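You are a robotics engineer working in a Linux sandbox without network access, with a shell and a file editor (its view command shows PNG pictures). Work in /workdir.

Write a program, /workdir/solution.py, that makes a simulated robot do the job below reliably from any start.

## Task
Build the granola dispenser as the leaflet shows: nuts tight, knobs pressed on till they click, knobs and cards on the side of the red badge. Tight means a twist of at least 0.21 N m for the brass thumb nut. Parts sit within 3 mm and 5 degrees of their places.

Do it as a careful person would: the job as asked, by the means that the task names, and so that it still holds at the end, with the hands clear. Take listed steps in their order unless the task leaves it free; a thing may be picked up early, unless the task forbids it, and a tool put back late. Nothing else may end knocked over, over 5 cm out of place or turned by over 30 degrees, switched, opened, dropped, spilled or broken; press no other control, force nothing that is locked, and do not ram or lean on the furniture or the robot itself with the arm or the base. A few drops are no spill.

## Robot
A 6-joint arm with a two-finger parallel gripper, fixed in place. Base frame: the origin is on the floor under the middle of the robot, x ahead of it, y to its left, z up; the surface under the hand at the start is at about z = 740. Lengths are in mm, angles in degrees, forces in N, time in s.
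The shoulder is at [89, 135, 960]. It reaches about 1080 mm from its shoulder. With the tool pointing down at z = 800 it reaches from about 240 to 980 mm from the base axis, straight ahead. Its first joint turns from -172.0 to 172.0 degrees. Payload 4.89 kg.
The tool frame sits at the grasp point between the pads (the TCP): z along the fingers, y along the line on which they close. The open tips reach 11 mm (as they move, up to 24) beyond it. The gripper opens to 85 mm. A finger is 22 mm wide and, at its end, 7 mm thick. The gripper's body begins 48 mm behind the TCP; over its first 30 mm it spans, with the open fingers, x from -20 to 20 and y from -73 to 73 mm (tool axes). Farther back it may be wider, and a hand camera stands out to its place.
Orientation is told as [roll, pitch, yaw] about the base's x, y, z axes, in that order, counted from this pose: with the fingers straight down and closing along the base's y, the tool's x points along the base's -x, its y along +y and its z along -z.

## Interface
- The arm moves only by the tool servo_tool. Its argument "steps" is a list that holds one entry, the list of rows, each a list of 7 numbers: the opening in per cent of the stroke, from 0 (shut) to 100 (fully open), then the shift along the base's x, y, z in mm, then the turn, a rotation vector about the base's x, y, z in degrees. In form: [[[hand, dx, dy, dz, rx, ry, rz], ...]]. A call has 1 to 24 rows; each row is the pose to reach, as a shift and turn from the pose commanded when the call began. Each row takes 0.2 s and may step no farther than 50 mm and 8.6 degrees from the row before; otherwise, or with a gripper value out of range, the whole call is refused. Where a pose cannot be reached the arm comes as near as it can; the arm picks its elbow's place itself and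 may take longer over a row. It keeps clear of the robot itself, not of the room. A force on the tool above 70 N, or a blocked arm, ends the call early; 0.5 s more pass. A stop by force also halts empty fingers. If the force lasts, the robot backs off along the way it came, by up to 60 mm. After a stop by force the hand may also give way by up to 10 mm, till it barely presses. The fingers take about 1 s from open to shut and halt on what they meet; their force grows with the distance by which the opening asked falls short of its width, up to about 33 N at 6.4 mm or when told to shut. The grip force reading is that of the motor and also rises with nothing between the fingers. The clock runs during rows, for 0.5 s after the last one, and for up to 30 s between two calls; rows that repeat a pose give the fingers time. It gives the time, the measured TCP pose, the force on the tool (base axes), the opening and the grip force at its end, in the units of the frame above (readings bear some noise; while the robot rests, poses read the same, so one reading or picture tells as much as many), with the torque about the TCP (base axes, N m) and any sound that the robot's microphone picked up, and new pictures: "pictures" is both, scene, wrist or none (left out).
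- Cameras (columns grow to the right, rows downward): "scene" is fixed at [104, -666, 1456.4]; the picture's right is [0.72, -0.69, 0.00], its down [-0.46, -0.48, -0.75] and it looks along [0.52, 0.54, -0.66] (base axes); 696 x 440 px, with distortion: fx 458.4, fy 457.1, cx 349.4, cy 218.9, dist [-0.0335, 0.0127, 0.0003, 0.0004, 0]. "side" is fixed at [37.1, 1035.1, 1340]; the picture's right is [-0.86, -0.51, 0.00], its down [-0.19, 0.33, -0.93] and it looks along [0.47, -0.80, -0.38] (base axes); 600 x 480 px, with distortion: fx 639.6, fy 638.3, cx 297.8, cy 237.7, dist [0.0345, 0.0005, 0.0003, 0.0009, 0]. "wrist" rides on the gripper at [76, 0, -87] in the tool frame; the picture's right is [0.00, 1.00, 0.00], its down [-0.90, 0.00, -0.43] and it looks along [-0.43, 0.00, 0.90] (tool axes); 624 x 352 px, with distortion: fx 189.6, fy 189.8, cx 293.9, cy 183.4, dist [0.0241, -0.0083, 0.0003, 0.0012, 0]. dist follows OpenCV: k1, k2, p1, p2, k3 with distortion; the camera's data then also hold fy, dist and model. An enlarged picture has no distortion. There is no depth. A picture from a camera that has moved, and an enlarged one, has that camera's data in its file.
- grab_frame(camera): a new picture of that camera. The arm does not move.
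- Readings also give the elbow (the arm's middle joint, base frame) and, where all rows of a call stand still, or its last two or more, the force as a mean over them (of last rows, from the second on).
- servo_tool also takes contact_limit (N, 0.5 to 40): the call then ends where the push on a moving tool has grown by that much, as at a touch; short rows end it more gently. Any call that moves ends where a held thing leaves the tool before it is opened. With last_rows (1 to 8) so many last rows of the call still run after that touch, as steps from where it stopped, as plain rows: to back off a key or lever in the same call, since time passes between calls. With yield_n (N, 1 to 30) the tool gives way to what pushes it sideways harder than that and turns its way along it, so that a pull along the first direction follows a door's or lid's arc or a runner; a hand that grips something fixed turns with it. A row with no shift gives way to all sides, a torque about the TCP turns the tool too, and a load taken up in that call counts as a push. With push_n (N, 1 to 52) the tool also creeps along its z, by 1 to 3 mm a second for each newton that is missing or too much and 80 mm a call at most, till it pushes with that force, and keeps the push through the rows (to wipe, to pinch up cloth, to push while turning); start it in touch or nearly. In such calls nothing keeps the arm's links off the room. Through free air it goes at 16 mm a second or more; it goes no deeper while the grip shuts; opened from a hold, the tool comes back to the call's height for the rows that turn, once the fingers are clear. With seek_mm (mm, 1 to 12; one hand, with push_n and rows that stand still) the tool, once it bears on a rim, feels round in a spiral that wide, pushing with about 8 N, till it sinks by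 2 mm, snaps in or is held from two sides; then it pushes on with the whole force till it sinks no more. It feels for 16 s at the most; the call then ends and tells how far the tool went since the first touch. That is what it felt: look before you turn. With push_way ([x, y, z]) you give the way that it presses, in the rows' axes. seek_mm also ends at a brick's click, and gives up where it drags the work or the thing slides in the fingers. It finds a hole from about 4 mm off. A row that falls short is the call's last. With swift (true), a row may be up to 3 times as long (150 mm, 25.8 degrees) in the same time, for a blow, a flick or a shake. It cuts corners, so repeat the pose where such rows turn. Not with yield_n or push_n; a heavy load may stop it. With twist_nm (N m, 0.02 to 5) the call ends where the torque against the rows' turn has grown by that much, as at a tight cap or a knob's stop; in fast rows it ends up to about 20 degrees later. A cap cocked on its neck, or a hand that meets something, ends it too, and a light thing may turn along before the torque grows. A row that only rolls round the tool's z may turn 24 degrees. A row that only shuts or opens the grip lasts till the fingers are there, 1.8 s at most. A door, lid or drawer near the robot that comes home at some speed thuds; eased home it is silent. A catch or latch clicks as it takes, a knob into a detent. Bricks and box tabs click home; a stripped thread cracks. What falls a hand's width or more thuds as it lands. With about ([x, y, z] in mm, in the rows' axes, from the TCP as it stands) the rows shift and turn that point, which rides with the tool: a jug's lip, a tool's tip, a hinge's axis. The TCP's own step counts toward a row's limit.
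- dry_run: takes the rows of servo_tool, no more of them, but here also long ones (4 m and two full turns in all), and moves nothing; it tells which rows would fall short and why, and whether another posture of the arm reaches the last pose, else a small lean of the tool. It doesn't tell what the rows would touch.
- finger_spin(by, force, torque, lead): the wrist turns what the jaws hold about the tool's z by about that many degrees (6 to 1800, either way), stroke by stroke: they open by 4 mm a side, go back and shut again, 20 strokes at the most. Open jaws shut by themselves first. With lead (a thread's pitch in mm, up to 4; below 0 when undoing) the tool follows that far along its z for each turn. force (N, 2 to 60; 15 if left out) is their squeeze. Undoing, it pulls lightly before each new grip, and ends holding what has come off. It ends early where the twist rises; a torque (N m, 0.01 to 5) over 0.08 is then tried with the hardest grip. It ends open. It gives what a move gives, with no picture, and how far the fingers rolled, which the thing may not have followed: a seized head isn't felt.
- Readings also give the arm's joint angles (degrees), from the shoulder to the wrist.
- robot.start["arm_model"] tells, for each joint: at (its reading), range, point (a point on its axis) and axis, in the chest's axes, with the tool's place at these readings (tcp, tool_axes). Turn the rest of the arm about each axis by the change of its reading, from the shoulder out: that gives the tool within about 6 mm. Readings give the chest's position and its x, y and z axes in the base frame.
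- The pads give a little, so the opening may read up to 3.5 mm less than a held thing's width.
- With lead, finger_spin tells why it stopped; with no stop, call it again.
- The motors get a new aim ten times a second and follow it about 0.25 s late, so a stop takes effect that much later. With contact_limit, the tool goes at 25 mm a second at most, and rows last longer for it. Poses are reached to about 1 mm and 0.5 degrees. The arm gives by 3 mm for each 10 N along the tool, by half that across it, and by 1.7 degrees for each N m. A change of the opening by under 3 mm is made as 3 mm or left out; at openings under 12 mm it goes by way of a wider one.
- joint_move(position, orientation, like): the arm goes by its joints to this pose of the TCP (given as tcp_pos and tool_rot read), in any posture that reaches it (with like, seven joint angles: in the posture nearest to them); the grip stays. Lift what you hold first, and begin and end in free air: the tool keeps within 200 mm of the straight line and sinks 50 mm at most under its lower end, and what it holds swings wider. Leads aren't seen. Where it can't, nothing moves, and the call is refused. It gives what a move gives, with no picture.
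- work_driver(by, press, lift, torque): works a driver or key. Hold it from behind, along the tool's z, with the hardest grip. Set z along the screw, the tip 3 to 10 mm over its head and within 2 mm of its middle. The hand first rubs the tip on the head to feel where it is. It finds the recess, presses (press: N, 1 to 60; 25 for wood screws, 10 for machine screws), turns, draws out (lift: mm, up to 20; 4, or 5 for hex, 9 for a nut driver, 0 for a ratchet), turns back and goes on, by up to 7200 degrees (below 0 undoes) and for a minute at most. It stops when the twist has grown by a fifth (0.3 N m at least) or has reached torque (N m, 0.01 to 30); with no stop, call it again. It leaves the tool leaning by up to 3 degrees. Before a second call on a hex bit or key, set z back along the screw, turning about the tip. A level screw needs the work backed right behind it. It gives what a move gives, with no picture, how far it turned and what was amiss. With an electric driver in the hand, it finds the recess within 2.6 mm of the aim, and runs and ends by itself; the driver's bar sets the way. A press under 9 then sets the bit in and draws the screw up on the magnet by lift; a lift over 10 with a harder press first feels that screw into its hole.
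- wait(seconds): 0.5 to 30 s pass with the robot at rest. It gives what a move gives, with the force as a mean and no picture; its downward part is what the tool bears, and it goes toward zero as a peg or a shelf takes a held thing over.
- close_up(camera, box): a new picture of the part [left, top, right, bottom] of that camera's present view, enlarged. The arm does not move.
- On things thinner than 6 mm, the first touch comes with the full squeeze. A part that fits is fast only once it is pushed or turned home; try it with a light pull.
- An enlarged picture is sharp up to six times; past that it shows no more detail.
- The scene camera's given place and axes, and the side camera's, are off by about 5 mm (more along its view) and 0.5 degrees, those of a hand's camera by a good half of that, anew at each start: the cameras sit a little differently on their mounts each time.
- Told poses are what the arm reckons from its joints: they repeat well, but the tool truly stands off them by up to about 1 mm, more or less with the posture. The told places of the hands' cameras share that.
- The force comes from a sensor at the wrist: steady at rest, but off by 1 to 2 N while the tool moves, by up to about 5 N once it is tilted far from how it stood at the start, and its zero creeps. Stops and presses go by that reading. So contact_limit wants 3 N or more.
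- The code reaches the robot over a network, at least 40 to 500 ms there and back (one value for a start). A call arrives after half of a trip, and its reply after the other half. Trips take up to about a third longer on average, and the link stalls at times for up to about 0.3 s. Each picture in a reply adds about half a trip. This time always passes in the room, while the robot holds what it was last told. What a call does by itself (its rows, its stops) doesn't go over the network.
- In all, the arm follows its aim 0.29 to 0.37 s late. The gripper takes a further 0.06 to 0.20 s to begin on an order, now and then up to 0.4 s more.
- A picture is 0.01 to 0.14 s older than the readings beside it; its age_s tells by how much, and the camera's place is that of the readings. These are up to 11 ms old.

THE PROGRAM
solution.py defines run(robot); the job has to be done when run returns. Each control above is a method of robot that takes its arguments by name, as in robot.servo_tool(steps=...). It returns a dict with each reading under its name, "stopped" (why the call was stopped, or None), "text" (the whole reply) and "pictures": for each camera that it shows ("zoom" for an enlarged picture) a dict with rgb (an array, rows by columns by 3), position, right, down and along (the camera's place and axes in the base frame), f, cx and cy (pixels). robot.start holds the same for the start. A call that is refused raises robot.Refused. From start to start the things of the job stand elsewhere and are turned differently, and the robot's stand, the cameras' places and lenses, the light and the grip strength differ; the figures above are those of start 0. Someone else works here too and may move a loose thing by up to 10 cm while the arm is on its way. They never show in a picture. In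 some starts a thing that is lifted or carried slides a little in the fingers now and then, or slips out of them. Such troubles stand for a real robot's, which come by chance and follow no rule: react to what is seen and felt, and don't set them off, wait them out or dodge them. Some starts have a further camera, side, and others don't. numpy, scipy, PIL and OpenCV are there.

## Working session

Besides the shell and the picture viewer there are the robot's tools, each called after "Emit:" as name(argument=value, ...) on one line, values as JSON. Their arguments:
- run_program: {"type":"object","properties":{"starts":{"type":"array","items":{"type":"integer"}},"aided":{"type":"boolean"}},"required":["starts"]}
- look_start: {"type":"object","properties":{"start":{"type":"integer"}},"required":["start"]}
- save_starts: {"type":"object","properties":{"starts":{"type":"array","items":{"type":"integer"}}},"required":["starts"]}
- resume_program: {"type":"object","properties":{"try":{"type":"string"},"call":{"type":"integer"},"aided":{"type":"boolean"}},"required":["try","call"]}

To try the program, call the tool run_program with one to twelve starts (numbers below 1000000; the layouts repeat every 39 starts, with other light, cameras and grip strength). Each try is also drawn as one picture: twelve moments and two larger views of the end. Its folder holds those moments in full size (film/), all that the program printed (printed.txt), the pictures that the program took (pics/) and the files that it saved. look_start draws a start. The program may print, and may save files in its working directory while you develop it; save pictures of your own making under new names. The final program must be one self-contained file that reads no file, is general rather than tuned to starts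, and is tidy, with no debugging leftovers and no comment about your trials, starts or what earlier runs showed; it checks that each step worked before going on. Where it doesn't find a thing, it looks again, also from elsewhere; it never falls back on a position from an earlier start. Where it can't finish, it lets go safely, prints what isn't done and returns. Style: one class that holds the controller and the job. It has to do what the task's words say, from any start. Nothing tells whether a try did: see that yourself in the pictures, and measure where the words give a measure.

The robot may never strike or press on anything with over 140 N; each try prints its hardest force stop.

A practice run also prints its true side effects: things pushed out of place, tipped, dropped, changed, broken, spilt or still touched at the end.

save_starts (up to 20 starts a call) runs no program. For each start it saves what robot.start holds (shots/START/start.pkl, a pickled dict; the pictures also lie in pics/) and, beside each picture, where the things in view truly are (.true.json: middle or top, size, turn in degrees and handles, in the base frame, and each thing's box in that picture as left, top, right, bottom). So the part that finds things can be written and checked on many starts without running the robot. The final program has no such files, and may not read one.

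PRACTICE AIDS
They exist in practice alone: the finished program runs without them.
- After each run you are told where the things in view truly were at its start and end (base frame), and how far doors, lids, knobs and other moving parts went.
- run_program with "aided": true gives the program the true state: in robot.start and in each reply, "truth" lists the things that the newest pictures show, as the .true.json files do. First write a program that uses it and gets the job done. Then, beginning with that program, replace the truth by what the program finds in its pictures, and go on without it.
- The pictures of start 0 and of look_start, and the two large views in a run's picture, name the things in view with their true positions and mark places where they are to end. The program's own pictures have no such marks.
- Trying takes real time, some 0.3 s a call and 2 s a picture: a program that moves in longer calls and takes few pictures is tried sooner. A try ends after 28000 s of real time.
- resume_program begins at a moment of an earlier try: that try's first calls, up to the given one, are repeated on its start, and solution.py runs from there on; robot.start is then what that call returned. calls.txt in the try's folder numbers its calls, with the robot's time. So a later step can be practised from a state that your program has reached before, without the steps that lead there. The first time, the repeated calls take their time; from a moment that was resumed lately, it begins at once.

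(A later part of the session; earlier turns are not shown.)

```bash
cd /workdir/dev; cat find.py
```

```text
from body import *


# ---------------------------------------------------------------- finding things on the table

CELL, LAYER, BINS = 2.5, 4.0, 8
PLAN_CORNER, PLAN_SIZE = (250, -900), (362, 720)


def slopes(view):
    """How fast and in which direction the picture changes at each pixel, and what its grain accounts for."""
    grey = view.tone.mean(2, keepdims=True)
    planes = np.dstack([grey, view.tone - grey])
    gx, gy = (cv2.Sobel(planes, -1, *order) / 8 for order in ((1, 0), (0, 1)))
    xx, xy, yy = (gx * gx).sum(2), (gx * gy).sum(2), (gy * gy).sum(2)
    slope = np.sqrt(xx + yy)
    return slope, np.arctan2(2 * xy, xx - yy) / 2, 0.6 + 2.5 * np.percentile(slope, 30)


def edge_rays(view):
    """For each pixel on an edge: its ray, the ray one pixel further along the edge, and how clear the edge is."""
    slope, angle, floor = slopes(view)
    pixels = np.dstack(np.meshgrid(np.arange(view.size[0]), np.arange(view.size[1])))
    across = np.dstack([np.cos(angle), np.sin(angle)])
    keep = (slope > 0.6 * floor) & (slope >= sample(slope, pixels + across)) & (slope >= sample(slope, pixels - across))
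    order = np.argsort(slope[keep])
    slope, pixels, across = slope[keep][order], pixels[keep][order], across[keep][order]
    return rays_of(view, pixels), rays_of(view, pixels + across @ [[0, 1], [-1, 0]]), slope ** 2 / (slope ** 2 + floor ** 2)


def rays_of(view, pixels):
    return np.c_[(pixels - view.c) / view.f, np.ones(len(pixels))] @ view.T[:3, :3].T


def landing(view, rays, height):
    """Where these rays meet the level at that height."""
    return view.T[:2, 3] + rays[:, :2] * (height - view.T[2, 3]) / np.minimum(rays[:, 2:], -0.05)


def edge_layer(views, rays, height, corner, size):
    """A plan of the level at this height: for each direction, how well the views agree on an edge in each cell."""
    total, count = np.zeros((*size, BINS), np.float32), np.zeros(size, np.float32)
    for view, (first, second, strength) in zip(views, rays):
        frame = (landing(view, rays_of(view, np.array([(0, 0), (1, 0), (1, 1), (0, 1)]) * view.size), height) - corner) / CELL
        low, high = (np.clip(end, 0, size).astype(int) for end in (frame.min(0), frame.max(0)))
        if (high - low).min() < 3:
            continue
        seen = cv2.fillConvexPoly(np.zeros(high - low, np.float32), np.int32(frame - low)[:, ::-1].copy(), 1)
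        at = landing(view, first, height)
        along = landing(view, second, height) - at
        cell = np.rint((at - corner) / CELL).astype(int) - low
        keep = ((cell >= 0) & (cell < high - low)).all(1)
        direction = np.arctan2(along[keep, 1], along[keep, 0]) * BINS / np.pi
        marks = np.zeros((*seen.shape, BINS), np.float32)
        for step in (-0.3, 0.3):
            marks[(*cell[keep].T, np.rint(direction + step).astype(int) % BINS)] = strength[keep]
        window = np.s_[low[0]:high[0], low[1]:high[1]]
        total[window] += 0.35 * marks + 0.65 * cv2.dilate(marks, np.ones((3, 3)))
        count[window] += seen
    total /= np.maximum(count, min(len(views), 1.5))[..., None]
    total -= cv2.blur(total.mean(2), (5, 5))[..., None]
    return np.ascontiguousarray((100 * total).astype(np.int16).transpose(2, 0, 1))


def template(s):
    """Points (x, y, z, direction) on the shape's level edges as seen from above."""
    pieces = visible_pieces(s, Z * 3000, length=6)
    pieces = pieces[abs(pieces[:, 1, 2] - pieces[:, 0, 2]) < 0.5]
    pieces = pieces[np.linspace(0, len(pieces) - 1, min(len(pieces), 72)).astype(int)]
    along = pieces[:, 1] - pieces[:, 0]
    return np.c_[pieces.mean(1), np.arctan2(along[:, 1], along[:, 0])]


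def candidates(name, layer, allowed, count):
    """The allowed cells, turns and scores at which the plans best show a thing of this kind."""
    points, period, size = template(KINDS[name].shape), KINDS[name].period, allowed.shape
    radius = np.linalg.norm(points[:, :2], axis=1).max()
    yaws = np.arange(0, period or 1, np.degrees(1.3 * CELL / radius))
    best, which = np.zeros(size, np.int16), np.zeros(size, np.int16)
    for index, yaw in enumerate(yaws):
        total = np.zeros(size, np.int16)
        steps = np.rint(apply(pose(yaw=yaw), points[:, :3])[:, :2] / CELL).astype(int)
        for (i, j), (_, _, z, direction) in zip(steps, points):
            plan = layer(round(z / LAYER) * LAYER)[round((direction + np.radians(yaw)) * BINS / np.pi) % BINS]
            total[max(0, -i):size[0] - max(0, i), max(0, -j):size[1] - max(0, j)] += \
                plan[max(0, i):size[0] + min(0, i), max(0, j):size[1] + min(0, j)]
        which[total > best] = index
        np.maximum(best, total, out=best)
    best = np.float32(allowed * best / 100 / len(points))
    peaks = np.argwhere((best == cv2.dilate(best, np.ones((9, 9)))) & (best > 0.15))
    peaks = peaks[np.argsort(-best[tuple(peaks.T)])[:count]]
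    return [(peak, yaws[which[tuple(peak)]], best[tuple(peak)]) for peak in peaks]


def tint_of(rgb):
    """Colours as logarithms: brightness, red over green and green over blue."""
    return np.log(np.asarray(rgb, np.float32) + 8) @ np.array([[1 / 3, 1, 0], [1 / 3, -1, 1], [1 / 3, 0, -1]], np.float32)


def bare_masks(views):
    """For each view, where it shows bare table: wide smooth stretches of the commonest light colour."""
    tints = [tint_of(cv2.blur(view.rgb, (5, 5))) for view in views]
    some = np.vstack([tint[::8, ::8].reshape(-1, 3) for tint in tints])
    table = np.median(some[some[:, 0] >= np.percentile(some[:, 0], 55)], axis=0)
    masks = []
    for view, tint in zip(views, tints):
        slope, _, floor = slopes(view)
        plain = (slope < floor) & ((abs(tint - table)[..., 1:].max(2) < 0.1) | (view.rgb.max(2) > 250))
        _, label, stats, _ = cv2.connectedComponentsWithStats(cv2.erode(np.uint8(plain), np.ones((3, 3))), connectivity=4)
        masks.append(cv2.dilate(np.uint8((label > 0) & (stats[label, cv2.CC_STAT_AREA] > 5000)), np.ones((5, 5))))
    return masks


def showing(views, point, count=4):
    """The nearest views that have this point in them."""
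    seeing = [view for view in views if inside(view, project(view, point), 10)]
    return sorted(seeing, key=lambda view: np.linalg.norm(view.T[:3, 3] - point))[:count]


def tints_at(points, views):
    """The colours that the views show at these points, against the light parts of each picture."""
    found = [np.zeros((0, 3))]
    for view in views:
        pixels = project(view, points)
        all_over = tint_of(view.rgb[::12, ::12].reshape(-1, 3))
        table = np.median(all_over[all_over[:, 0] >= np.percentile(all_over[:, 0], 70)], axis=0)
        found.append((tint_of(sample(view.rgb, pixels)) - table)[inside(view, pixels)])
    return np.vstack(found)


def colour_share(colour, points, views):
    tints = tints_at(points, views)
    return ((tints > colour[0]) & (tints < colour[1])).all(1).sum() / max(len(tints), 1)


def pocket_merit(T, views):
    """How much the front of a hopper in this pose looks like its pocket, which is beige."""
    points = [(x, y, 76) for x in range(-28, 29, 8) for y in (-52, -50, -48)] + [(x, -50, z) for x in (-29.5, 29.5) for z in (82, 90, 97)]
    warmth = tints_at(apply(T, points), views)[:, 1:].sum(1)
    return np.clip(warmth, -0.05, 0.15).sum() / max(len(warmth), 20) + 0.1 * fit(pocket_shape(), T, views, 1.0, (1,))[1]


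def facing(name, T, views):
    """T turned so that the badge, the orange card or the pocket is in front, and how well the colours suit it."""
    if name == 'hopper':
        T = max((T @ pose(yaw=yaw) for yaw in FOUR), key=lambda T: pocket_merit(T, views))
    options = [T, T @ pose(yaw=180)] if name in ('stand', 'holder') else [T]
    shares = [max(colour_share(colour, apply(T, points), views) for colour, points in KIT[name][1]) for T in options]
    return options[np.argmax(shares)], max(shares)


def examine(name, T, views):
    """A candidate's pose, refined, and its merit; the merit is 0 if its colours or edges are wrong."""
    views = showing(views, apply(T, Z * KINDS[name].boxes[0][3] / 2))
    if facing(name, T, views)[1] < 0.15:
        return T, 0.0
    T, score = fit(KINDS[name].shape, T, views, 4, FLAT if KINDS[name].period else (0, 1), 4)
    T, share = facing(name, T, views)
    return T, (score + 0.2 * share) * (score > 0.25 and share > 0.25)


def overlap(one, other):
    return gaps(moved_balls(one.T, part_balls(one.kind)), boxes_of([other])).min() < -4 or \
        np.linalg.norm(one.T[:3, 3] - other.T[:3, 3]) < 22


def detect(views, wanted, known, corner, allowed):
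    """Finds up to so many things of each wanted kind on the allowed cells, clear of the known ones."""
    rays = [edge_rays(view) for view in views]
    layer = functools.cache(lambda z: edge_layer(views, rays, corner[2] + z, corner[:2], allowed.shape))
    options = []
    for name, count in wanted.items():
        for cell, yaw, score in candidates(name, layer, allowed, count + 5):
            T, merit = examine(name, pose(*corner[:2] + CELL * cell, corner[2], yaw), views)
            if merit and score + merit > 0.75:
                options.append(thing_of(name, T, merit=score + merit))
    found = []
    for thing in sorted(options, key=lambda thing: -thing.merit):
        if sum(other.kind == thing.kind for other in found) < wanted[thing.kind] and \
                not any(overlap(thing, other) or overlap(other, thing) for other in found + known):
            found.append(thing)
    return found


def plan_points(corner, size, z=0.0):
    return corner + np.dstack([*np.meshgrid(*(CELL * np.arange(n) for n in size), indexing='ij'), np.full(size, z)])


def seen_bare(views, masks, points):
    """Through which of these points some view sees bare table."""
    bare = np.zeros(points.shape[:-1], bool)
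    for view, mask in zip(views, masks):
        pixels = project(view, points)
        bare |= inside(view, pixels) & (sample(mask, pixels) > 0)
    return bare


def table_top(bare):
    """The cells within the outline of the widest bare stretch."""
    _, label, stats, _ = cv2.connectedComponentsWithStats(np.uint8(bare))
    widest = label == 1 + np.argmax(stats[1:, cv2.CC_STAT_AREA])
    return cv2.fillConvexPoly(np.zeros(bare.shape, np.uint8), cv2.convexHull(cv2.findNonZero(np.uint8(widest))), 1) > 0


def grown(cells, margin):
    return cv2.dilate(np.uint8(cells), np.ones((1 + 2 * round(margin / CELL),) * 2)) > 0


def find_leaflet(bare, corner, near):
    """The leaflet near this point, told by its foot: covered table, with bare table before it and at its ends."""
    offsets = plan_points(np.array([-250, -250, 0]), (201, 201))[::2, ::2]
    cells = plan_points(corner, bare.shape)[::2, ::2]
    allowed, found = np.linalg.norm(cells - near, axis=2) < 450, []
    for yaw in range(360):
        x, y = apply(pose(yaw=-yaw), offsets).transpose(2, 0, 1)[:2]
        under, before, beside = (abs(x) < 208) & (abs(y - 24) < 20), (abs(x) < 208) & (abs(y + 6) < 10), (abs(abs(x) - 226) < 14) & (abs(y - 24) < 20)
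        kernel = before / before.sum() + beside / beside.sum() / 2 - 1.5 * under / under.sum()
        score = cv2.filter2D(np.float32(bare[::2, ::2]), -1, kernel, borderType=cv2.BORDER_CONSTANT) * allowed
        found.append((score.max(), pose(*cells.reshape(-1, 3)[score.argmax()], yaw)))
    score, T = max(found, key=lambda item: item[0])
    return [thing_of('leaflet', T)] if score > 0.9 else []


def covered(things, corner, size, margin):
    """The cells that lie under these things or within the margin of them."""
    cover = np.zeros(size, np.uint8)
    for thing in things:
        for hx, hy, _, _, x, y in thing.boxes:
            outline = apply(thing.T @ pose(x, y), np.array([(1, 1, 0), (-1, 1, 0), (-1, -1, 0), (1, -1, 0)]) * (hx + margin, hy + margin, 0))
            cv2.fillConvexPoly(cover, np.int32(np.rint((outline - corner) / CELL))[:, 1::-1].copy(), 1)
    return cover > 0


def strangers(views, masks, unexplained, corner):
    """Boxes round whatever else stands on the table, as high as the views leave room for."""
    _, label, stats, _ = cv2.connectedComponentsWithStats(cv2.morphologyEx(np.uint8(unexplained), cv2.MORPH_OPEN, np.ones((9, 9))))
    found = []
    for index in range(1, len(stats)):
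        points = corner + CELL * np.pad(np.argwhere(label == index), ((0, 0), (0, 1)))
        columns = points[::1 + len(points) // 400] + np.arange(10, 290, 20)[:, None, None] * Z
        heights = 10 + 20 * np.cumprod(~seen_bare(views, masks, columns), axis=0).sum(0)
        (x, y), size, yaw = cv2.minAreaRect(np.float32(points[:, :2]))
        found.append(thing_of('stranger', pose(x, y, corner[2], yaw), boxes=[(size[0] / 2, size[1] / 2, 0, np.percentile(heights, 75), 0, 0)]))
    return found
```

```bash
cd /workdir/dev; cat job.py
```

```text
    # ------------------------------------------------------------ finding the kit

    @property
    def corner(self):
        return np.array([*PLAN_CORNER, self.table])

    def all(self, name):
        return [thing for thing in self.things if thing.kind == name]

    def sweep(self, aside=0.0):
        """Pictures of all the table that the arm can reach, row by row."""
        rows = [[(x + aside / 2, y + aside) for y in (range(600, -601, -300), range(-450, 451, 300))[row % 2]]
                for row, x in enumerate(range(340, 1000, 160))]
        return self.scan([(np.array([*point, self.table]), 450) for point in sum(rows, [])])

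    def survey(self):
        """Finds the table, the kit's parts, the leaflet and whatever else stands about."""
        views, found = [], []
        for aside in (0, 110):
            views += self.sweep(aside)
            masks = bare_masks(views)
            bare = seen_bare(views, masks, plan_points(self.corner, PLAN_SIZE))
            self.top = table_top(bare)
            found = detect(views, {name: count for name, (count, _) in KIT.items()}, [], self.corner, grown(self.top, 15))
            missing = [name for name, (count, _) in KIT.items() if sum(t.kind == name for t in found) < count]
            if not missing:
                break
        if 'stand' in missing or 'bridge' in missing:
            raise Trouble('not found: ' + ', '.join(missing))
        stand = next(thing for thing in found if thing.kind == 'stand')
        found += find_leaflet(bare | covered(found, self.corner, PLAN_SIZE, 4), self.corner, stand.T[:3, 3])
        found += strangers(views, masks, self.top & ~bare & ~covered(found, self.corner, PLAN_SIZE, 18), self.corner)
        found += [thing_of('card', holder.T @ slot, slot=slot) for holder in found if holder.kind == 'holder' for slot in SLOTS]
        self.things = found
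        log('found', [(t.kind, *t.T[:2, 3].round(), round(yaw_of(t.T))) for t in found])  # dev
        return views

    def calibrate(self):
        """Learns how the camera truly sits on the hand, and the table's height, by seeing the bridge from all sides."""
        bridge, = self.all('bridge')
        form = KINDS['bridge'].shape
        for _ in range(3):
            sights = [(0, 0, 380), (0, 30, 270), (0, -25, 270), (90, 0, 270), (170, 0, 270), (0, 0, 250), (-90, 0, 270)]
            views = self.scan([(bridge.T[:3, 3], height, yaw, tilt) for yaw, tilt, height in sights], bridge)
            T, correction, score = calibration(form, bridge.T, views)
            log('calibration', fmt(T), fmt(correction), round(score, 2), len(views))  # dev
            scores = [fit(form, T, [view], 1.0)[1] for view in views]
            log('  views', np.array(scores))  # dev
            if len(views) >= 5 and min(scores) > SURE:
                break
            self.find_again(bridge)
        else:
            raise Trouble('the camera could not be calibrated')
        rise = T[2, 3] - self.table
        self.correction, self.table = correction, T[2, 3]
        for thing in self.things:
            thing.T = pose(z=rise) @ thing.T
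        bridge.T = pose(*T[:3, 3], yaw_of(T))

    def settle_places(self, views):
        """Corrects the places of the things found before the camera was calibrated."""
        for view in views:
            view.T = view.told @ self.correction
        for thing in self.things:
            if thing.kind in KIT and thing.kind != 'bridge':
                T, score = fit(KINDS[thing.kind].shape, thing.T, showing(views, thing.T[:3, 3]), 8, FLAT if KINDS[thing.kind].period else (0, 1))
                thing.T = T if score > 0.3 else thing.T
        self.sort_cards()

    def locate_stand(self, yaw):
        """Measures the stand by its two studs, each from close above."""
        stand = self.built['stand', 0]
        for _ in range(3):
            for side in (-1, 1):
                stud = self.built['stud', side] = thing_of('stud', stand.T @ pose(side * STUD_X))
                views = self.scan([(apply(stud.T, Z * STUD_TOP), 140, yaw)], stud)
                if not (views and self.measure(stud, views, 4)):
                    break
            else:
                left, right = (self.built['stud', side].T[:3, 3] for side in (-1, 1))
                log('   studs apart', np.linalg.norm(right - left))  # dev
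                if abs(np.linalg.norm(right - left) - 2 * STUD_X) < 2:
                    stand.T = pose(*(left + right) / 2, np.degrees(np.arctan2(*(right - left)[1::-1])))
                    return
            self.find_again(stand)
        raise Trouble('the stand could not be measured')

    def sort_cards(self):
        """Keeps the cards that are still in the holder with it."""
        cards = [card for card in self.all('card') if card.slot is not None]
        for holder in self.all('holder'):
            holder.shape = holder_shape([card.slot for card in cards])
            for card in cards:
                card.T = holder.T @ card.slot

    def find_again(self, thing):
        """Looks for a thing that isn't where it was thought to be: round that place, then everywhere."""
        if thing.kind == 'card':
            thing, = self.all('holder')
        last = np.array([*thing.T[:2, 3], self.table])
        log('find again', thing.kind, last)  # dev
        known = [t for t in self.things if t is not thing and t.kind == thing.kind]
        for wide in (False, True):
            views = self.sweep() if wide else self.scan([(last + (x, y, 0), 400) for x, y in ((-70, 90), (70, 90), (70, -90), (-70, -90))])
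            near = np.linalg.norm(plan_points(self.corner, PLAN_SIZE) - last, axis=2) < (2000 if wide else 220)
            found = detect(views, {thing.kind: 1}, known, self.corner, grown(self.top, 15) & near)
            if found:
                thing.T = found[0].T
                log('  found at', fmt(thing.T), round(found[0].merit, 2))  # dev
                self.sort_cards()
                return
        raise Trouble(f'the {thing.kind} is lost')

    # ------------------------------------------------------------ choosing grips

    def comfort(self, hands, width, boxes):
        """A cost for standing at these poses that grows as things come near; None if one can't be taken."""
        rooms = []
        for hand in hands:
            rooms.append(self.room(hand, width, boxes))
            if rooms[-1] is None or min(rooms[-1]) < 0:
                return None
        joints = np.array([posture(self.arm, hand).joints for hand in hands])
        return (max(0, 10 - min(room[1] for room in rooms)) + 2 * max(0, 3 - min(room[0] for room in rooms))
                + max(0, 28 - joints[:, 2].min()) / 3 + abs(joints[0, 5]) / 50)

    def choose(self, part, goals, leans=LEANS, out=Z):
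        """The best way to hold the part so that it can go to one of the goals, coming from the side out."""
        boxes, plans = self.obstacles(part), []
        approach = KINDS[part.kind].depth + 25
        for lean in leans:
            extra = 0.4 * abs(abs(lean) - abs(leans[0]))
            if plans and min(plan.cost for plan in plans) < extra:
                break
            for way in KINDS[part.kind].grips:
                grasp = hand_on(way, lean)
                cost = self.comfort([shift(Z * rise) @ part.T @ grasp for rise in (0, 30, 60, hover_of(way))], way.opening, boxes)
                for goal in goals(grasp) if cost is not None else ():
                    put = goal @ grasp
                    more = self.comfort([put, shift(out * approach) @ put, shift(Z * 70) @ put], way.opening - 2, boxes)
                    if more is not None:
                        more += np.linalg.norm(lean_and_yaw(put)[0]) / 10 + extra + way.cost
                        plans.append(Record(way=way, lean=lean, grasp=grasp, goal=goal, cost=cost + more))
        return min(plans, key=lambda plan: plan.cost, default=None)

    # ------------------------------------------------------------ picking up

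    def sighted(self, part, reach):
        """Corrects the part's place from a new picture; tells whether it is there and faces as was thought."""
        if part.kind == 'card':
            part, = self.all('holder')
        view = self.look_at(part)
        if not self.measure(part, [view], reach):
            return False
        self.sort_cards()
        if part.kind == 'hopper':
            before, part.T = part.T, facing('hopper', part.T, [view])[0]
            return abs(wrap(yaw_of(part.T) - yaw_of(before))) < 45
        return True

    def take(self, part, plan):
        """Takes the part up as planned; tells whether it is now in the hand."""
        way, top = plan.way, max(box[3] for box in KINDS[part.kind].boxes)
        hover = shift(Z * hover_of(way))
        self.travel(hover @ part.T @ plan.grasp, way.opening)
        high = self.aim
        if self.sighted(part, 7):
            high = hover @ part.T @ plan.grasp
            self.line(high)
            close = shift(Z * (top - way.low + 8))
            if not self.feel(close @ part.T @ plan.grasp, 5) and self.sighted(part, 2.5):
                self.line(close @ part.T @ plan.grasp)
                if not self.feel(part.T @ plan.grasp, 5) and self.grip(part, way):
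                    self.feel(shift(Z * (KINDS[part.kind].depth * (part.kind == 'card') + 12)) @ self.aim, 15)
                    self.line(shift(Z * 30) @ self.aim, 12)
                    return self.holding()
        self.set_opening(way.opening)
        self.line(pose(z=high[2, 3] - self.aim[2, 3]) @ self.aim)
        return False

    def grip(self, part, way):
        """Shuts the fingers on the standing part and notes how it sits in them."""
        soft = part.kind == 'seal'
        self.set_opening(way.width - 7 if soft else 0)
        log('   grip', self.width, self.reply['finger_force'], self.force)  # dev
        if soft:
            part.shape = placed(part.shape, way.T @ np.diag([1, self.width / way.width, 1, 1]) @ inverse(way.T))
        elif abs(self.width - way.width + 1) > 2.6:
            return False
        view = self.look_at(part)
        self.measure(part, [view], 2.5, (1,) if part.kind == 'card' else None)
        part.slot = None
        part.grasp, part.width, self.held = inverse(part.T) @ view.hand, self.width, part
        log('   grasp off plan', fmt(inverse(self.plan.grasp) @ part.grasp))  # dev
        part.look = self.seen_in_hand(view, inverse(part.grasp), 1.5)[0]
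        return True

    def holding(self):
        if self.held and abs(self.width - self.held.width) > 1.5:
            self.look_at(self.held)  # dev
            log('   lost it: width', self.width, 'was', self.held.width)  # dev
            self.held.T, self.held = self.hand @ inverse(self.held.grasp), None
        return self.held is not None

    def seen_in_hand(self, view, guess, reach):
        """The held part's pose in the hand's frame as this view shows it, and how well it shows it."""
        pads = pose(z=8 - tip_reach(self.width))
        form = placed(self.held.shape, inverse(pads) @ guess)
        view.blockers = apply(view.hand, view.fingers)
        moved, score = fit(form, view.hand @ pads, [view], reach, (0, 1, 2, 4) if reach < 3 else (0, 2, 4), 1.5 * reach)
        seen = inverse(view.hand) @ moved @ inverse(pads) @ guess
        log('   in hand', fmt(inverse(view.hand @ pads) @ moved), round(score, 2), keep=(self.held.shape, view, view.hand @ seen))  # dev
        return seen, score

    def check_grasp(self, view):
        """Follows the held part if it has slid in the fingers."""
        part = self.held
        if part.kind == 'card':
            return
        seen, score = self.seen_in_hand(view, part.look, 1.5)
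        if score < SURE + 0.1:
            wide = self.seen_in_hand(view, self.seen_in_hand(view, part.look, 9)[0], 1.5)
            seen, score = wide if wide[1] > score + 0.05 else (seen, score)
        if score >= SURE - 0.1:
            part.grasp, part.look = part.grasp @ part.look @ inverse(seen), seen
        part.T = view.hand @ inverse(part.grasp)

    # ------------------------------------------------------------ putting down

    def keep_hold(self):
        name = self.held.kind
        if not self.holding():
            raise Trouble(f'the {name} slipped out of the fingers')

    def line_up(self, support, place, out):
        """Brings the held part to 3 mm before its way in; returns the hand's pose with the part home."""
        part = self.held
        depth = KINDS[part.kind].depth
        over = shift(out * (depth + 30)) @ support.T @ place @ part.grasp
        aside = shift(unit(over[:3, 0] - out * (over[:3, 0] @ out)) * (30 if part.kind == 'knob' else 45)) @ over
        room = self.room(aside, self.width, self.obstacles(), moved_balls(inverse(part.grasp), part_balls(part.kind)))
        self.travel(aside if support.kind != 'stand' and room and min(room) > 8 else over)
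        self.keep_hold()
        view = self.look_at(part, support)
        self.check_grasp(view)
        if support.kind != 'stand':
            self.measure(support, [view], free=(0, 2) if support.kind == 'wheel' else None)
        back = shift(support.T[:3, 1] * 4 * (part.kind == 'lid'))
        self.line(back @ shift(out * (depth + 30)) @ support.T @ place @ part.grasp, 15)
        self.feel(back @ shift(out * (depth + 4)) @ support.T @ place @ part.grasp)
        self.keep_hold()
        self.check_grasp(self.look_at(part))
        return support.T @ place @ part.grasp

    def short_of(self, home, out=Z):
        return (self.hand[:3, 3] - home[:3, 3]) @ out

    def lower(self, home, past=2.5):
        """Feels the held part's way down, following slopes and trying round where it meets a rim; tells whether it is home."""
        depth = KINDS[self.held.kind].depth
        clear = depth + 3
        for probe in PROBES:
            self.line(shift(probe + Z * clear) @ home, 3)
            free = self.force
            for _ in range(4):
                self.feel(shift(probe - Z * past) @ home)
                log('   short', self.hand[:3, 3] - home[:3, 3], self.force - free)  # dev
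                if self.short_of(home) < np.clip(0.4 * depth, 1.3, 3.5):
                    return True
                push = (self.force - free) * (1, 1, 0)
                if np.linalg.norm(push) < 1.2:
                    break
                probe = probe + 0.5 * unit(push)
                self.servo([shift(0.5 * unit(push)) @ self.aim])
            clear = min(clear, self.short_of(home) + 3)
            self.feel(shift(Z * 3) @ self.aim, 10)
        return False

    def bring_home(self, support, place, past=2.5):
        for _ in range(3):
            home = self.line_up(support, place, Z)
            if self.lower(home, past):
                return home
            self.feel(shift(Z * (KINDS[self.held.kind].depth + 10)) @ home, 10)
        raise Trouble(f'the {self.held.kind} does not go in')

    def let_go(self, out=Z):
        part, self.held = self.held, None
        part.T, part.shape = self.hand @ inverse(part.grasp), KINDS[part.kind].shape
        self.set_opening(self.plan.way.opening)
        self.feel(shift(out * 25) @ self.aim, 6)
        self.line(shift(Z * 45) @ self.aim)

    def seat(self, support, place):
        """Lowers the held part into its place and lets go."""
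        self.bring_home(support, place, -0.5 if self.held.kind == 'card' else 2.5)
        self.let_go()

    def screw_on(self, support, place):
        """Sets the held nut on its stud and turns it tight."""
        home, turned = self.bring_home(support, place), 0
        for _ in range(5):
            reply = self.note(self.robot.finger_spin(by=1800, force=20, torque=0.3, lead=1.25))
            self.aim, self.opening = self.hand.copy(), self.width
            log('   spin', self.hand[:3, 3] - home[:3, 3], reply['fingers rolled'], reply['stopped'], reply['moment'])  # dev
            turned += reply['fingers rolled']
            if reply['stopped']:
                break
        self.held = None
        tight = 'torque' in (reply['stopped'] or '') and turned > 1500
        self.line(shift(Z * 70) @ self.aim)
        if not tight:
            raise Trouble('the nut did not come tight')

    def press_on(self, support, place):
        """Presses the held knob on its spindle till it clicks."""
        out = (support.T @ place)[:3, 2]
        home = self.line_up(support, place, out)
        self.line(shift(out * (KNOB_DEPTH + 3)) @ home, 3)
        for limit in (4, 4, 6, 8):
            self.feel(shift(-out * 7) @ home, limit)
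            log('   short', self.short_of(home, out), self.force)  # dev
            if 'heard' in self.reply['text']:
                break
        else:
            raise Trouble('the knob did not click')
        self.feel(home, 5)
        log('   back', self.hand[:3, 3] - home[:3, 3], self.force)  # dev
        self.let_go(self.hand[:3, 2])

    # ------------------------------------------------------------ the job

    def goals_for(self, name, goal):
        """The poses that are as good as goal for a part of this kind, for a given hold on it."""
        def goals(grasp):
            if name == 'knob':
                upright = max(range(360), key=lambda a: (goal @ pose(yaw=a) @ grasp)[2, 2])
                return [goal @ pose(yaw=upright + a) for a in (0, 20, -20, 40, -40)]
            return [goal @ pose(yaw=a) for a in range(0, 360, KINDS[name].period or 30)]
        return goals

    def step(self, name, side, on, place):
        """Does one step of the leaflet."""
        support = self.built.get((on, side)) or self.built[on, 0]
        stand = self.built['stand', 0]
        for _ in range(4):
            loose = [part for part in self.all(name) if part.home is None]
            if name == 'card':
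                part = next(card for card in loose if card.slot is SLOTS[side > 0] or np.array_equal(card.slot, SLOTS[side > 0]))
            else:
                part = max(loose, key=lambda part: side * (inverse(stand.T) @ part.T)[0, 3])
            goal = support.T @ place
            leans = {'nut': (0,), 'knob': (45, 40, 50, 35, 55, -45, 30, 60)}.get(name, LEANS)
            plan = self.choose(part, self.goals_for(name, goal), leans, goal[:3, 2])
            if plan is None:
                raise Trouble(f'no way to take the {name}')
            self.plan = plan
            if on == 'stand':
                spot = inverse(support.T) @ plan.goal
                self.locate_stand(yaw_of(plan.goal @ plan.grasp))
                plan.goal = support.T @ spot
            log('STEP', name, side, 'lean', plan.lean, 'cost', round(plan.cost, 1), 'at', fmt(part.T), 't', self.reply['t'])  # dev
            if self.take(part, plan):
                break
            self.find_again(part)
        else:
            raise Trouble(f'the {name} could not be picked up')
        {'nut': self.screw_on, 'knob': self.press_on}.get(name, self.seat)(support, inverse(support.T) @ plan.goal)
        part.T = support.T @ place @ pose(z=-7.6 * (name == 'nut'))
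        part.home, self.built[name, side] = (support, place), part
        if name == 'wheel':
            part.shape = wheel_shape(whole=False)
        if not self.measure(part, [self.look_at(part)]):
            log('   NOT SEEN in place')  # dev

    def run(self):
        views = self.survey()
        self.calibrate()
        self.settle_places(views)
        self.built['stand', 0], = self.all('stand')
        self.build()

    def build(self):
        for name, side, on, place in STEPS:
            if (name, side) not in self.built:
                checkpoint(self, name, side)  # dev
                self.step(name, side, on, place)
```

```bash
cd /workdir/dev; cat dbg.py build.py lg.sh an.py t5.py feas.py sh2.py showsave.py sub.py; ls /workdir; ls /workdir/tries 2>/dev/null | tail -20
```

```text
import pickle, os, traceback
np.set_printoptions(precision=2,suppress=True,linewidth=170)
SAVE=[]; CALLS=[0]; LOG=[]
def fmt(T): return '%s r%s'%(T[:3,3],rotvec_of(T))
def heard(r): return [l for l in r['text'].split('\n') if l.startswith('heard')]
def log(*a,keep=None):
    tag=''
    if keep:
        v=Record(**{k:x for k,x in vars(keep[1]).items() if k!='tone'}); v.blockers=np.float32(v.blockers); SAVE.append((keep[0],v,keep[2])); tag=' #%d'%(len(SAVE)-1)
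    line='%4d '%CALLS[0]+' '.join(str(x) for x in a).replace('np.float64','')+tag
    LOG.append(line); open('log.txt','a').write(line+'\n')
def checkpoint(j,name,side):
    d={k:v for k,v in vars(j).items() if k!='robot'}; d['reply']={k:v for k,v in j.reply.items() if k!='pictures'}
    pickle.dump((CALLS[0],d),open('ck_%s%d.pkl'%(name,side),'wb')); log('checkpoint',name,side)
class Counting:
    def __init__(s,r): s.r=r; s.start=r.start; s.Refused=r.Refused
    def __getattr__(s,n):
        f=getattr(s.r,n)
        def g(**k):
            CALLS[0]+=1; r=f(**k)
            if 'tcp_pos' in r: open('trace.txt','a').write('%d %s %s %s -> %s %s F%s M%s w%.1f %s %s\n'%(CALLS[0],n,{a:b for a,b in k.items() if a not in('steps','pictures')},('%dx'%len(k['steps'][0])+str(np.array(k['steps'][0][-1]))) if 'steps' in k else '',r['tcp_pos'],r['tool_rot'],r['ft_force'],r['moment'],r['width'],(r['stopped'] or '')[:200],heard(r)))
            return r
        return g
def run(robot):
    robot=Counting(robot); j=None
    try:
        if os.path.exists('/workdir/dev/RESUME'):
            CALLS[0],d=pickle.load(open('/workdir/runs/'+open('/workdir/dev/RESUME').read().strip(),'rb'))
            j=DispenserBuilder.__new__(DispenserBuilder); vars(j).update(d); j.robot=robot
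            for t in j.things+list(j.built.values()):
                if not hasattr(t,'shape'): vars(t).update(vars(thing_of(t.kind,t.T))|vars(t))
            if os.path.exists('/workdir/dev/EXP.py'): exec(open('/workdir/dev/EXP.py').read(),globals(),dict(j=j))
            else: j.build()
        else:
            j=DispenserBuilder(robot)
            if os.path.exists('/workdir/dev/EXP.py'): exec(open('/workdir/dev/EXP.py').read(),globals(),dict(j=j))
            else: j.run()
    except Exception: log(traceback.format_exc()); print(traceback.format_exc().strip().split('\n')[-1][:200])
    finally:
        pickle.dump(SAVE,open('save.pkl','wb'))
        print('built',sum(k[0] not in('stand','stud') for k in j.built),'of 20')
import sys,re
out=''
for f in sys.argv[1:]:
    s=open('/workdir/dev/'+f).read()
    s=re.sub(r'^from (geo|parts|body|ctl|find|job) import \*\n+','',s,flags=re.M)
    out+=('\n' if s.startswith('    ') else '\n\n' if out else '')+s
open('/workdir/solution.py','w').write(out)
compile(out,'s','exec')
grep -v '^ *File\|^    *[a-zA-Z{~^]\|checkpoint\|^$' /workdir/runs/$1*/log.txt | sed 's/^\/workdir[^:]*://; s/  */ /g; s/\[ /[/g; s/ \]/]/g; s/r\[-*0\. -*0\. /y[/; s/measure //; s/moved //' | cut -c1-${2:-150}
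import sys,re,glob
for d in sorted(glob.glob('/workdir/runs/%s*'%sys.argv[1])):
    out=[]; step=''; L=open(d+'/log.txt').read().split('\n'); shorts=0; knob=[]
    def nums(s): return [float(x) for x in re.findall(r'-?\d+\.\d*(?:e-?\d+)?',s)]
    def flush():
        global shorts,knob
        if shorts>1 and not step.startswith('knob'): out.append('%s probes%d'%(step,shorts))
        if knob: out.append('%s %s'%(step,'/'.join(knob)))
        shorts=0; knob=[]
    for l in L:
        m=re.match(r' *(\d+) +(.*)',l)
        if not m:
            if re.match(r'\S*(Error|Trouble|Refused)',l): out.append('!! '+l[:120])
            continue
        c,t=m.groups(); tag=(re.findall(r'#\d+',t) or [''])[0]
        if t.startswith('STEP'): flush(); step=''.join(t.split()[1:3])
        elif t.startswith('short'):
            shorts+=1
            if step.startswith('knob'): knob.append('%.1f'%nums(t)[0])
        elif t.startswith('in hand'):
            n=nums(t)
            if (max(map(abs,n[:3]))>1.3 or abs(n[4])>3 or n[6]<0.45) and not step.startswith('card'): out.append('%s@%s hand(%.1f,%.1f,%.1f,%.1f°)%.2f%s'%(step,c,*n[:3],n[4],n[6],tag))
        elif t.startswith('measure'):
            n=nums(t)
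            if n[6]<(0.38 if 'hopper' in t else 0.55) or max(map(abs,n[:3]))>3.2: out.append('%s@%s %s(%.1f,%.1f)%.2f%s'%(step,c,t.split()[1],n[0],n[1],n[6],tag))
        elif t.startswith(('find again','found at','lost','NOT','!')): out.append('%s@%s %s'%(step,c,re.sub(r' +',' ',t)[:70]))
        elif t.startswith('stop') and 'touch' not in t[:11]: out.append('%s@%s %s'%(step,c,t[:100]))
        elif 'heard' in t and not step.startswith('knob'): out.append('%s@%s %s'%(step,c,t[t.index('heard'):][:60]))
        elif t.startswith('calibration'): 
            n=nums(t)
            if n[-1]<0.65: out.append('cal %.2f'%n[-1])
    flush(); print(d.split('/')[-1],'last',step,'|','; '.join(out)[:int(sys.argv[2]) if len(sys.argv)>2 else 900])
import re,sys,glob,numpy as np
from geo import *
np.set_printoptions(precision=1,suppress=True)
nums=lambda s:[float(x) for x in re.findall(r'-?\d+\.\d*(?:e-?\d+)?',s)]
for d in sorted(glob.glob('/workdir/runs/%s*'%sys.argv[1])):
    try: tr={int(l.split()[0]):nums(l.split('->')[1])[:6] for l in open(d+'/trace.txt')}
    except: continue
    out={}; 
    for l in open(d+'/log.txt'):
        m=re.match(r' *(\d+) +(.*)',l)
        if not m: continue
        c,t=int(m[1]),m[2]
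        if t.startswith('STEP'): step=''.join(t.split()[1:3]); n=0
        if t.startswith('grasp off'): g=nums(t)
        if t.startswith('short') and 'knob' not in step:
            n+=1; v=np.array(nums(t)[:3]); yaw=tr[c][5]; h=apply(pose(yaw=-yaw),v); out[step]='%s%s y%d h(%.1f,%.1f) z%.1f gy%.1f'%(step[:4],'*%d'%n if n>1 else '',yaw,h[0],h[1],h[2],g[1])
    print(d[-8:],' | '.join(out.values()))
import sys,time; sys.path.insert(0,'/workdir')
from solution import *
W=pickle.load(open('/workdir/dev/world.pkl','rb'))
for s,(things,top) in W.items():
    st=pickle.load(open(f'/workdir/shots/{s}/start.pkl','rb'))
    j=DispenserBuilder(Record(start=st)); j.things=things+[Record(kind='card',T=h.T@sl,slot=sl) for h in things if h.kind=='holder' for sl in SLOTS]
    for t in j.things: t.home=None
    S,=j.all('stand'); j.built['stand',0]=S; out=[]; t0=time.time(); cur=j.aim
    for name,side,on,place in STEPS:
        sup=j.built.get((on,side)) or j.built[on,0]; loose=[p for p in j.all(name) if p.home is None]
        part=loose[0] if name=='card' else max(loose,key=lambda p:side*(inverse(S.T)@p.T)[0,3]); goal=sup.T@place
        leans={'nut':(0,),'knob':(45,40,50,35,55,-45,30,60)}.get(name,LEANS)
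        pl=j.choose(part,j.goals_for(name,goal),leans,goal[:3,2])
        if pl is None: out.append('%s:NONE(%d,%d)'%(name,*part.T[:2,3]))
        else:
            hov=shift(Z*hover_of(pl.way))@part.T@pl.grasp; r1=j.route(cur,hov,pl.way.opening)
            j.held=part; over=shift(goal[:3,2]*(KINDS[name].depth+30))@pl.goal@pl.grasp
            r2=j.route(shift(Z*42)@part.T@pl.grasp,over,pl.way.width,moved_balls(inverse(pl.grasp),part_balls(name))); j.held=None; cur=shift(Z*70)@pl.goal@pl.grasp
            if pl.lean!=leans[0] or pl.cost>10+4.5*(name=='knob') or r1 is None or r2 is None: out.append('%s:%d/%.0f%s%s'%(name,pl.lean,pl.cost,'!1'*(r1 is None),'!2'*(r2 is None)))
        part.T=goal@pose(z=-10*(name=='nut')); part.home=1; j.built[name,side]=part
    print(s,'%.0fs'%(time.time()-t0),' '.join(out))
import sys,pickle,glob
from body import *; from draw import *; from mont import mont
ims=[];lab=[]
for a in sys.argv[3:]:
    d,idx=a.split(':'); S=pickle.load(open(glob.glob('/workdir/runs/%s/save.pkl'%d.replace('s','_start'))[0],'rb'))
    for i in eval('['+idx+']'): ims.append(overlay(S[i][1],[(S[i][0],S[i][2])])); lab.append('%s #%d'%(d,i))
mont(ims,int(sys.argv[1]),labels=lab,scale=float(sys.argv[2]))
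import sys,pickle
from body import *; from draw import *; from mont import mont
S=pickle.load(open(sys.argv[1],'rb'))
idx=eval(sys.argv[2]) if len(sys.argv)>2 else range(len(S))
mont([overlay(S[i][1],[(S[i][0],S[i][2])]) for i in idx],int(sys.argv[3]) if len(sys.argv)>3 else 3,labels=list(idx),scale=float(sys.argv[4]) if len(sys.argv)>4 else 0.7)
def sub(f,a,b):
    f='/workdir/dev/'+f; s=open(f).read(); assert s.count(a)==1,(f,a,s.count(a)); open(f,'w').write(s.replace(a,b))
dev
pics
runs
shots
solution.py
start0
```

```bash
cd /workdir/dev; python3 t5.py 023; echo; python3 an.py 023; grep -h calibration /workdir/runs/023*/log.txt; ls /workdir/runs/023_start1 | head -50
```

```text
3_start1 catc*3 y-90 h(-0.2,1.6) z0.8 gy-1.1 | brid*4 y-89 h(-1.0,1.5) z3.4 gy-1.1 | nut- y-15 h(-0.2,0.6) z0.4 gy-1.4 | nut1 y-14 h(-0.1,0.2) z0.1 gy-1.4 | chut*2 y-90 h(-0.3,1.2) z0.3 gy-1.3 | chut*3 y-90 h(0.6,1.3) z0.0 gy-1.0 | hous y-89 h(0.5,0.8) z1.1 gy-1.2 | hous y0 h(0.1,0.2) z0.8 gy-1.3 | whee y0 h(0.1,0.1) z0.8 gy-1.5 | whee y1 h(0.4,0.4) z1.9 gy-1.7
3_start5 catc y-89 h(-0.3,0.2) z0.2 gy0.6 | brid*5 y-90 h(-0.2,-1.2) z0.1 gy0.8 | nut- y-15 h(-0.2,0.1) z-0.1 gy0.6 | nut1 y-14 h(0.2,-0.0) z0.1 gy0.5 | chut*5 y-90 h(0.7,-0.5) z0.4 gy0.5 | chut y-89 h(0.5,-0.7) z0.4 gy0.5 | hous y-90 h(0.3,-0.7) z0.3 gy0.5 | hous y0 h(0.1,0.2) z0.8 gy0.5 | whee y0 h(-0.0,0.3) z1.5 gy0.5 | whee y0 h(0.2,-0.4) z1.2 gy0.6 | seal y0 h(-0.1,0.3) z-0.1 gy0.5 | seal*2 y0 h(0.6,0.2) z-0.3 gy0.6 | hopp y-90 h(0.4,-0.5) z0.9 gy0.7 | hopp y-1 h(-0.1,-0.4) z0.8 gy0.2 | card*21 y-90 h(1.5,0.7) z28.8 gy0.8
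3_start6 catc y-89 h(-0.1,0.1) z-0.0 gy0.9 | brid y-90 h(-0.5,-0.4) z-0.0 gy0.9 | nut- y-14 h(-0.3,0.2) z0.2 gy0.5 | nut1 y-14 h(-0.1,0.3) z0.2 gy0.6
3_start7 catc y-90 h(0.1,-0.2) z1.6 gy-0.6 | brid y-90 h(0.1,-0.3) z0.1 gy-0.6 | nut- y0 h(-0.3,-0.1) z-0.6 gy-0.8 | nut1 y-15 h(0.1,-0.0) z-0.7 gy-0.9 | chut*2 y-89 h(1.0,0.1) z2.0 gy-0.8 | chut*9 y-90 h(0.5,-1.7) z1.5 gy-0.7 | hous y0 h(0.5,0.0) z0.1 gy-0.8 | hous y-90 h(0.9,-0.0) z0.4 gy-0.5 | whee y-1 h(-0.1,0.3) z1.2 gy-0.8 | whee y0 h(0.5,0.2) z1.2 gy-0.9
3_start8 catc y-89 h(-0.0,0.4) z0.0 gy-0.5 | brid*2 y-90 h(0.6,0.7) z-0.2 gy-0.5 | nut- y-14 h(0.0,0.0) z-0.2 gy-0.8 | nut1 y-29 h(0.2,-0.0) z-0.1 gy-0.7 | chut*3 y-90 h(0.7,1.6) z1.8 gy-0.7 | chut y-89 h(0.6,0.2) z0.4 gy-0.7 | hous y-90 h(0.3,-0.1) z0.7 gy-0.7 | hous y0 h(0.4,0.2) z0.6 gy-0.6 | whee y0 h(0.3,-0.1) z1.5 gy-0.6 | whee y1 h(0.3,0.1) z1.5 gy-0.9

023_start1 last knob1 | catcher0 probes3; bridge0 probes4; chute-1 probes2; chute1 probes3; wheel-1@276 hand(0.4,-0.0,-0.3,3.6°)0.59#73; knob-1@320 wheel(0.6,0.0)0.52#91; knob-1 -5.9; knob1@345 wheel(-2.5,-0.0)0.63#99; !! <run_path>.Trouble: the knob did not click; knob1 8.6/8.3/7.8/4.8
023_start2 last  | !! ValueError: need at least one array to concatenate
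023_start5 last card-1 | bridge0 probes5; chute-1 probes5; wheel1@297 hand(-1.4,-0.1,1.6,-1.7°)0.69#77; knob-1@323 wheel(0.6,-0.0)0.75#87; knob-1 -1.0; knob1@351 hand(-4.3,0.0,3.7,6.0°)0.48#97; knob1@351 hand(0.6,-0.3,0.5,-5.0°)0.52#98; knob1 -1.9; seal-1@371 housing(0.1,0.1)0.51#105; seal1@393 housing(-0.2,0.6)0.52#113; seal1 probes2; !! <run_path>.Trouble: the card does not go in; card-1 probes21
023_start6 last nut1 | nut1@144 hand(0.4,0.5,3.5,-4.0°)0.35#30; nut1@144 hand(0.2,-0.0,-7.7,0.1°)0.83#31; !! <run_path>.Trouble: the nut did not come tight
023_start7 last knob-1 | catcher0@71 hand(-0.0,-1.1,0.7,-3.4°)0.64#6; catcher0@74 hand(0.6,1.3,-5.1,-0.7°)0.82#7; chute-1 probes2; chute1 probes9; housing1@260 hand(1.4,-0.0,-2.4,3.3°)0.78#62; wheel1@300 wheel(-1.5,-0.1)0.53#76; wheel1@300 hand(-1.1,0.1,1.3,-3.7°)0.69#77; knob-1@328 wheel(1.3,0.0)0.00#87; !! <run_path>.Trouble: the knob did not click; knob-1 10.3/9.6/9.4/8.0
023_start8 last knob-1 | bridge0@91 bridge(-2.9,2.8)0.24#12; bridge0@93 find again bridge [ 668.76 -101.22 740.14]; bridge0@101 found at [595.57 -48.57 740.14] r[ 0. 0. 100.27] 1.73; bridge0 probes2; chute-1 probes3; wheel1@303 hand(-1.4,-0.0,1.3,-3.2°)0.70#81; knob-1@329 wheel(1.7,-0.0)0.51#91; !! <run_path>.Trouble: the knob did not click; knob-1 8.8/8.3/8.3/7.7
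  54 calibration [ 656.53 -113.56  739.86] r[-0.1  -0.07 87.57] [-1.54  2.16  3.4 ] r[-0.3   0.46 -0.34] 0.8 7
  54 calibration [668.59 -18.46 740.26] r[-0.   -0.04 88.34] [-2.71 -0.94 -0.25] r[-0.02 -0.26  0.15] 0.82 7
  54 calibration [659.22 -30.18 740.2 ] r[-0.1  -0.08 86.54] [-1.35  0.85 -1.24] r[-0.03 -0.12  0.18] 0.82 7
  54 calibration [666.46 -49.66 739.76] r[ 0.11 -0.12 89.5 ] [ 2.49  1.81 -3.59] r[ 0.51 -0.63  0.03] 0.84 7
  55 calibration [ 668.9  -101.48  740.14] r[-0.03 -0.05 97.16] [ 1.1  -1.2   1.49] r[0.09 0.28 0.09] 0.82 7
calls.txt
ck_bridge0.pkl
ck_catcher0.pkl
ck_chute-1.pkl
ck_chute1.pkl
ck_housing-1.pkl
ck_housing1.pkl
ck_knob-1.pkl
ck_knob1.pkl
ck_nut-1.pkl
ck_nut1.pkl
ck_wheel-1.pkl
ck_wheel1.pkl
film
film.png
log.txt
pics
printed.txt
save.pkl
solution.py
trace.txt
```

View /workdir/start0/pics/000_scene.png

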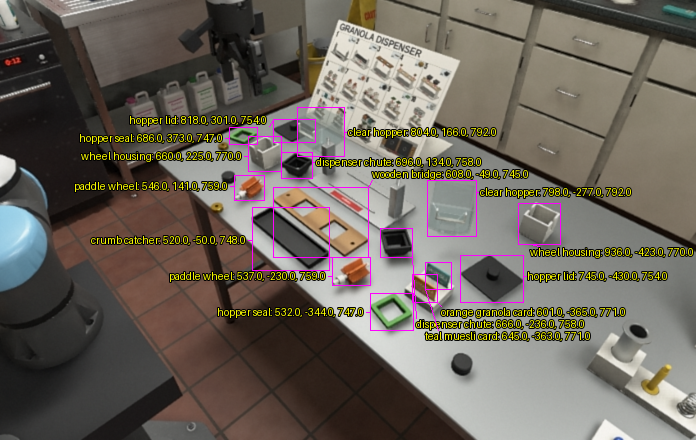

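```bash
cd /workdir; ls shots/1 shots/1/pics; head -c 900 shots/1/pics/*wrist*.true.json; echo; sh dev/lg.sh 023_start1 170 | sed -n 4,75p
```

```text
shots/1:
pics
start.pkl

shots/1/pics:
000_scene.json
000_scene.png
000_scene.true.json
000_side.json
000_side.png
000_side.true.json
000_wrist.json
000_wrist.png
000_wrist.true.json
{"time_s": 0.0, "things": [{"name": "crumb catcher", "centre": [567.0, -67.0, 748.0], "size": [205.0, 58.0, 17.0], "yaw": 91.0, "tilt": 0, "foot_top_z": [740.0, 757.0], "box": [64, 149, 178, 179]}, {"name": "wooden bridge", "centre": [657.0, -114.0, 745.0], "size": [256.0, 72.0, 10.0], "yaw": -93.0, "tilt": 0, "foot_top_z": [740.0, 750.0], "box": [53, 183, 181, 217]}, {"name": "dispenser chute", "centre": [711.0, 108.0, 758.0], "size": [58.0, 58.0, 36.0], "yaw": -88.0, "tilt": 0, "foot_top_z": [740.0, 776.0], "box": [201, 211, 233, 237]}, {"name": "wheel housing", "centre": [742.0, 303.0, 770.0], "size": [58.0, 58.0, 61.0], "yaw": -180.0, "tilt": 0, "foot_top_z": [740.0, 801.0], "box": [288, 219, 315, 255]}, {"name": "hopper seal", "centre": [632.0, 302.0, 747.0], "size": [58.0, 58.0, 15.0], "yaw": -82.0, "tilt": 0, "foot_top_z": [740.0, 755.0], "box": [286, 177, 315, 204]}, {"name": "cl
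 56 stud [0.38 0.37 0.] y[0.] 0.71 #0
 58 stud [0.59 -2.59 0.] y[0.] 0.73 #1
 58 studs apart 230.22188853228025
 58 STEP catcher 0 lean 0 cost 5.7 at [564.09 -66.5 739.86] y[91.24] t 103.5
 60 catcher [0.2 -2.55 0.] y[0.19] 0.88 #2
 63 catcher [-0.81 -0.04 0.] y[-0.03] 0.91 #3
 66 grip 58.5 39.5 [0.4 -0.3 0.7]
 67 catcher [-0. 0.13 0.] y[0.05] 0.87 #4
 67 grasp off plan [0.53 -1.1 -0.33] r[-0.06 -0.01 -0.]
 67 in hand [0. -0. 0.22] r[0. 0.15 0.] 0.89 #5
 71 in hand [-0. 0.05 -0.01] r[-0. -0.02 -0.] 0.9 #6
 74 in hand [-0. -0.07 -0.01] r[0. 0.01 -0.] 0.9 #7
 76 stop touch [-0.7 0.7 -0.8]
 76 short [-0.04 -0.18 4.67] [-1.4 0. -0.7]
 78 stop touch [-0.4 0.5 1.]
 78 short [-0.54 0.42 5.17] [-1.1 -0.2 1.1]
 81 stop touch [-0.2 -0.3 0.]
 81 short [1.56 0.22 0.77] [0.3 -0.9 0.3]
 85 catcher [-0.42 0.56 0.] y[0.29] 0.75 #8
 88 stud [0.24 1.07 0.] y[0.] 0.69 #9
 90 stud [-0.07 0.18 0.] y[0.] 0.72 #10
 90 studs apart 229.69092392029827
 90 STEP bridge 0 lean 0 cost 2.8 at [656.53 -113.56 739.86] y[87.57] t 154.8
 92 bridge [0.36 -0.4 0.] y[-0.02] 0.83 #11
 95 bridge [-0.37 0.07 0.] y[-0.03] 0.83 #12
 98 grip 72.5 40.3 [-1.3 0.3 4.1]
 99 bridge [0.07 0.68 0.] y[0.02] 0.8 #13
 99 grasp off plan [0.42 -1.13 0.44] r[0.12 -0.09 0.11]
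 99 in hand [-0.14 -0. 0.4] r[-0. -0.03 -0.] 0.84 #14
 103 in hand [0.02 -0.02 0.12] r[-0. -0.11 -0.] 0.79 #15
 106 in hand [0.04 0. -0.09] r[-0. 0.01 0.] 0.81 #16
 108 stop touch [0. 0.7 -0.3]
 108 short [0.25 -0.15 14.01] [0.5 -0.2 0.8]
 111 stop touch [0.4 0. -1.3]
 111 short [1.85 -0.05 5.51] [0.3 -0.3 -0.5]
 114 stop touch [2. 0.5 -1.4]
 114 short [1.65 1.15 4.61] [-0.3 1.3 0.1]
 116 stop touch [1.6 -0.2 -1.7]
 116 short [1.45 1.05 3.41] [-0.7 0.6 -0.2]
 120 bridge [-0.73 -0.17 0.] y[0.94] 0.77 #17
 120 STEP nut -1 lean 0 cost 0.9 at [550.03 203.4 739.86] y[0.] t 199.2
 122 nut [2.11 2.21 0.] y[0.] 0.74 #18
 125 nut [-0.37 -0.02 0.] y[0.] 0.81 #19
 128 grip 27.7 40.9 [-0.3 1. 1.4]
 129 nut [-1.27 1.23 0.] y[0.] 0.82 #20
 129 grasp off plan [0.63 -1.35 0.01] r[0.08 0.11 -0.19]
 129 in hand [-0.14 0.05 0.39] r[0. 2.88 -0.] 0.88 #21
 133 in hand [0.28 -0.03 -0.38] r[-0. -0.77 -0.] 0.83 #22
 133 stud [-0.12 -0.46 0.] y[0.] 0.61 #23
 136 in hand [-0.06 0.03 0.08] r[0. 0.66 0.] 0.85 #24
 138 stop touch [-1.3 1.3 0.6]
 138 short [-0.01 0.63 0.44] [-1.3 0.6 1.3]
 139 spin [0.29 0.83 -3.06] 1050.0 None [-0.08, -0.17, 0.03]
 140 spin [-0.01 0.43 -7.26] 900.0 None [-0.16, -0.08, 0.03]
 141 spin [-0.31 0.83 -7.56] 204.0 the twist at the wrist rose to the torque asked for [-0.04, -0.03, 0.02]
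 143 nut [-0.35 0.28 0.] y[0.] 0.85 #25
 143 STEP nut 1 lean 0 cost 1.2 at [562.27 150.6 739.86] y[0.] t 397.1
 145 nut [2.24 1.79 0.] y[0.] 0.81 #26
 148 nut [-0.21 0.05 0.] y[0.] 0.81 #27
 151 grip 28.1 40.4 [-0.3 0. 1.1]
 152 nut [0.61 0.47 0.] y[0.] 0.81 #28
 152 grasp off plan [-0.23 -1.35 -0.41] r[0.15 -0.39 -0.12]
 152 in hand [-0.51 -0. 0.93] r[0. 2.78 -0.] 0.84 #29
 156 in hand [0.47 0. -0.62] r[-0. 0.02 -0.] 0.84 #30
 156 stud [0.36 0.72 0.] y[0.] 0.67 #31
 159 in hand [-0.28 0.07 0.4] r[-0. -0.12 0.] 0.86 #32
 161 stop touch [-0.4 0.4 -3.1]
 161 short [-0.08 0.26 0.15] [0. -1.2 -2.]
 162 spin [0.92 -0.24 1.85] 1060.0 None [-0.19, -0.06, 0.03]
 163 spin [1.22 0.66 -1.85] 900.0 None [-0.13, 0.03, 0.01]
 164 spin [1.12 0.26 -2.75] 362.0 the twist at the wrist rose to the torque asked for [0.01, -0.03, 0.03]
 166 nut [-0.05 -0.58 0.] y[0.] 0.83 #33
```

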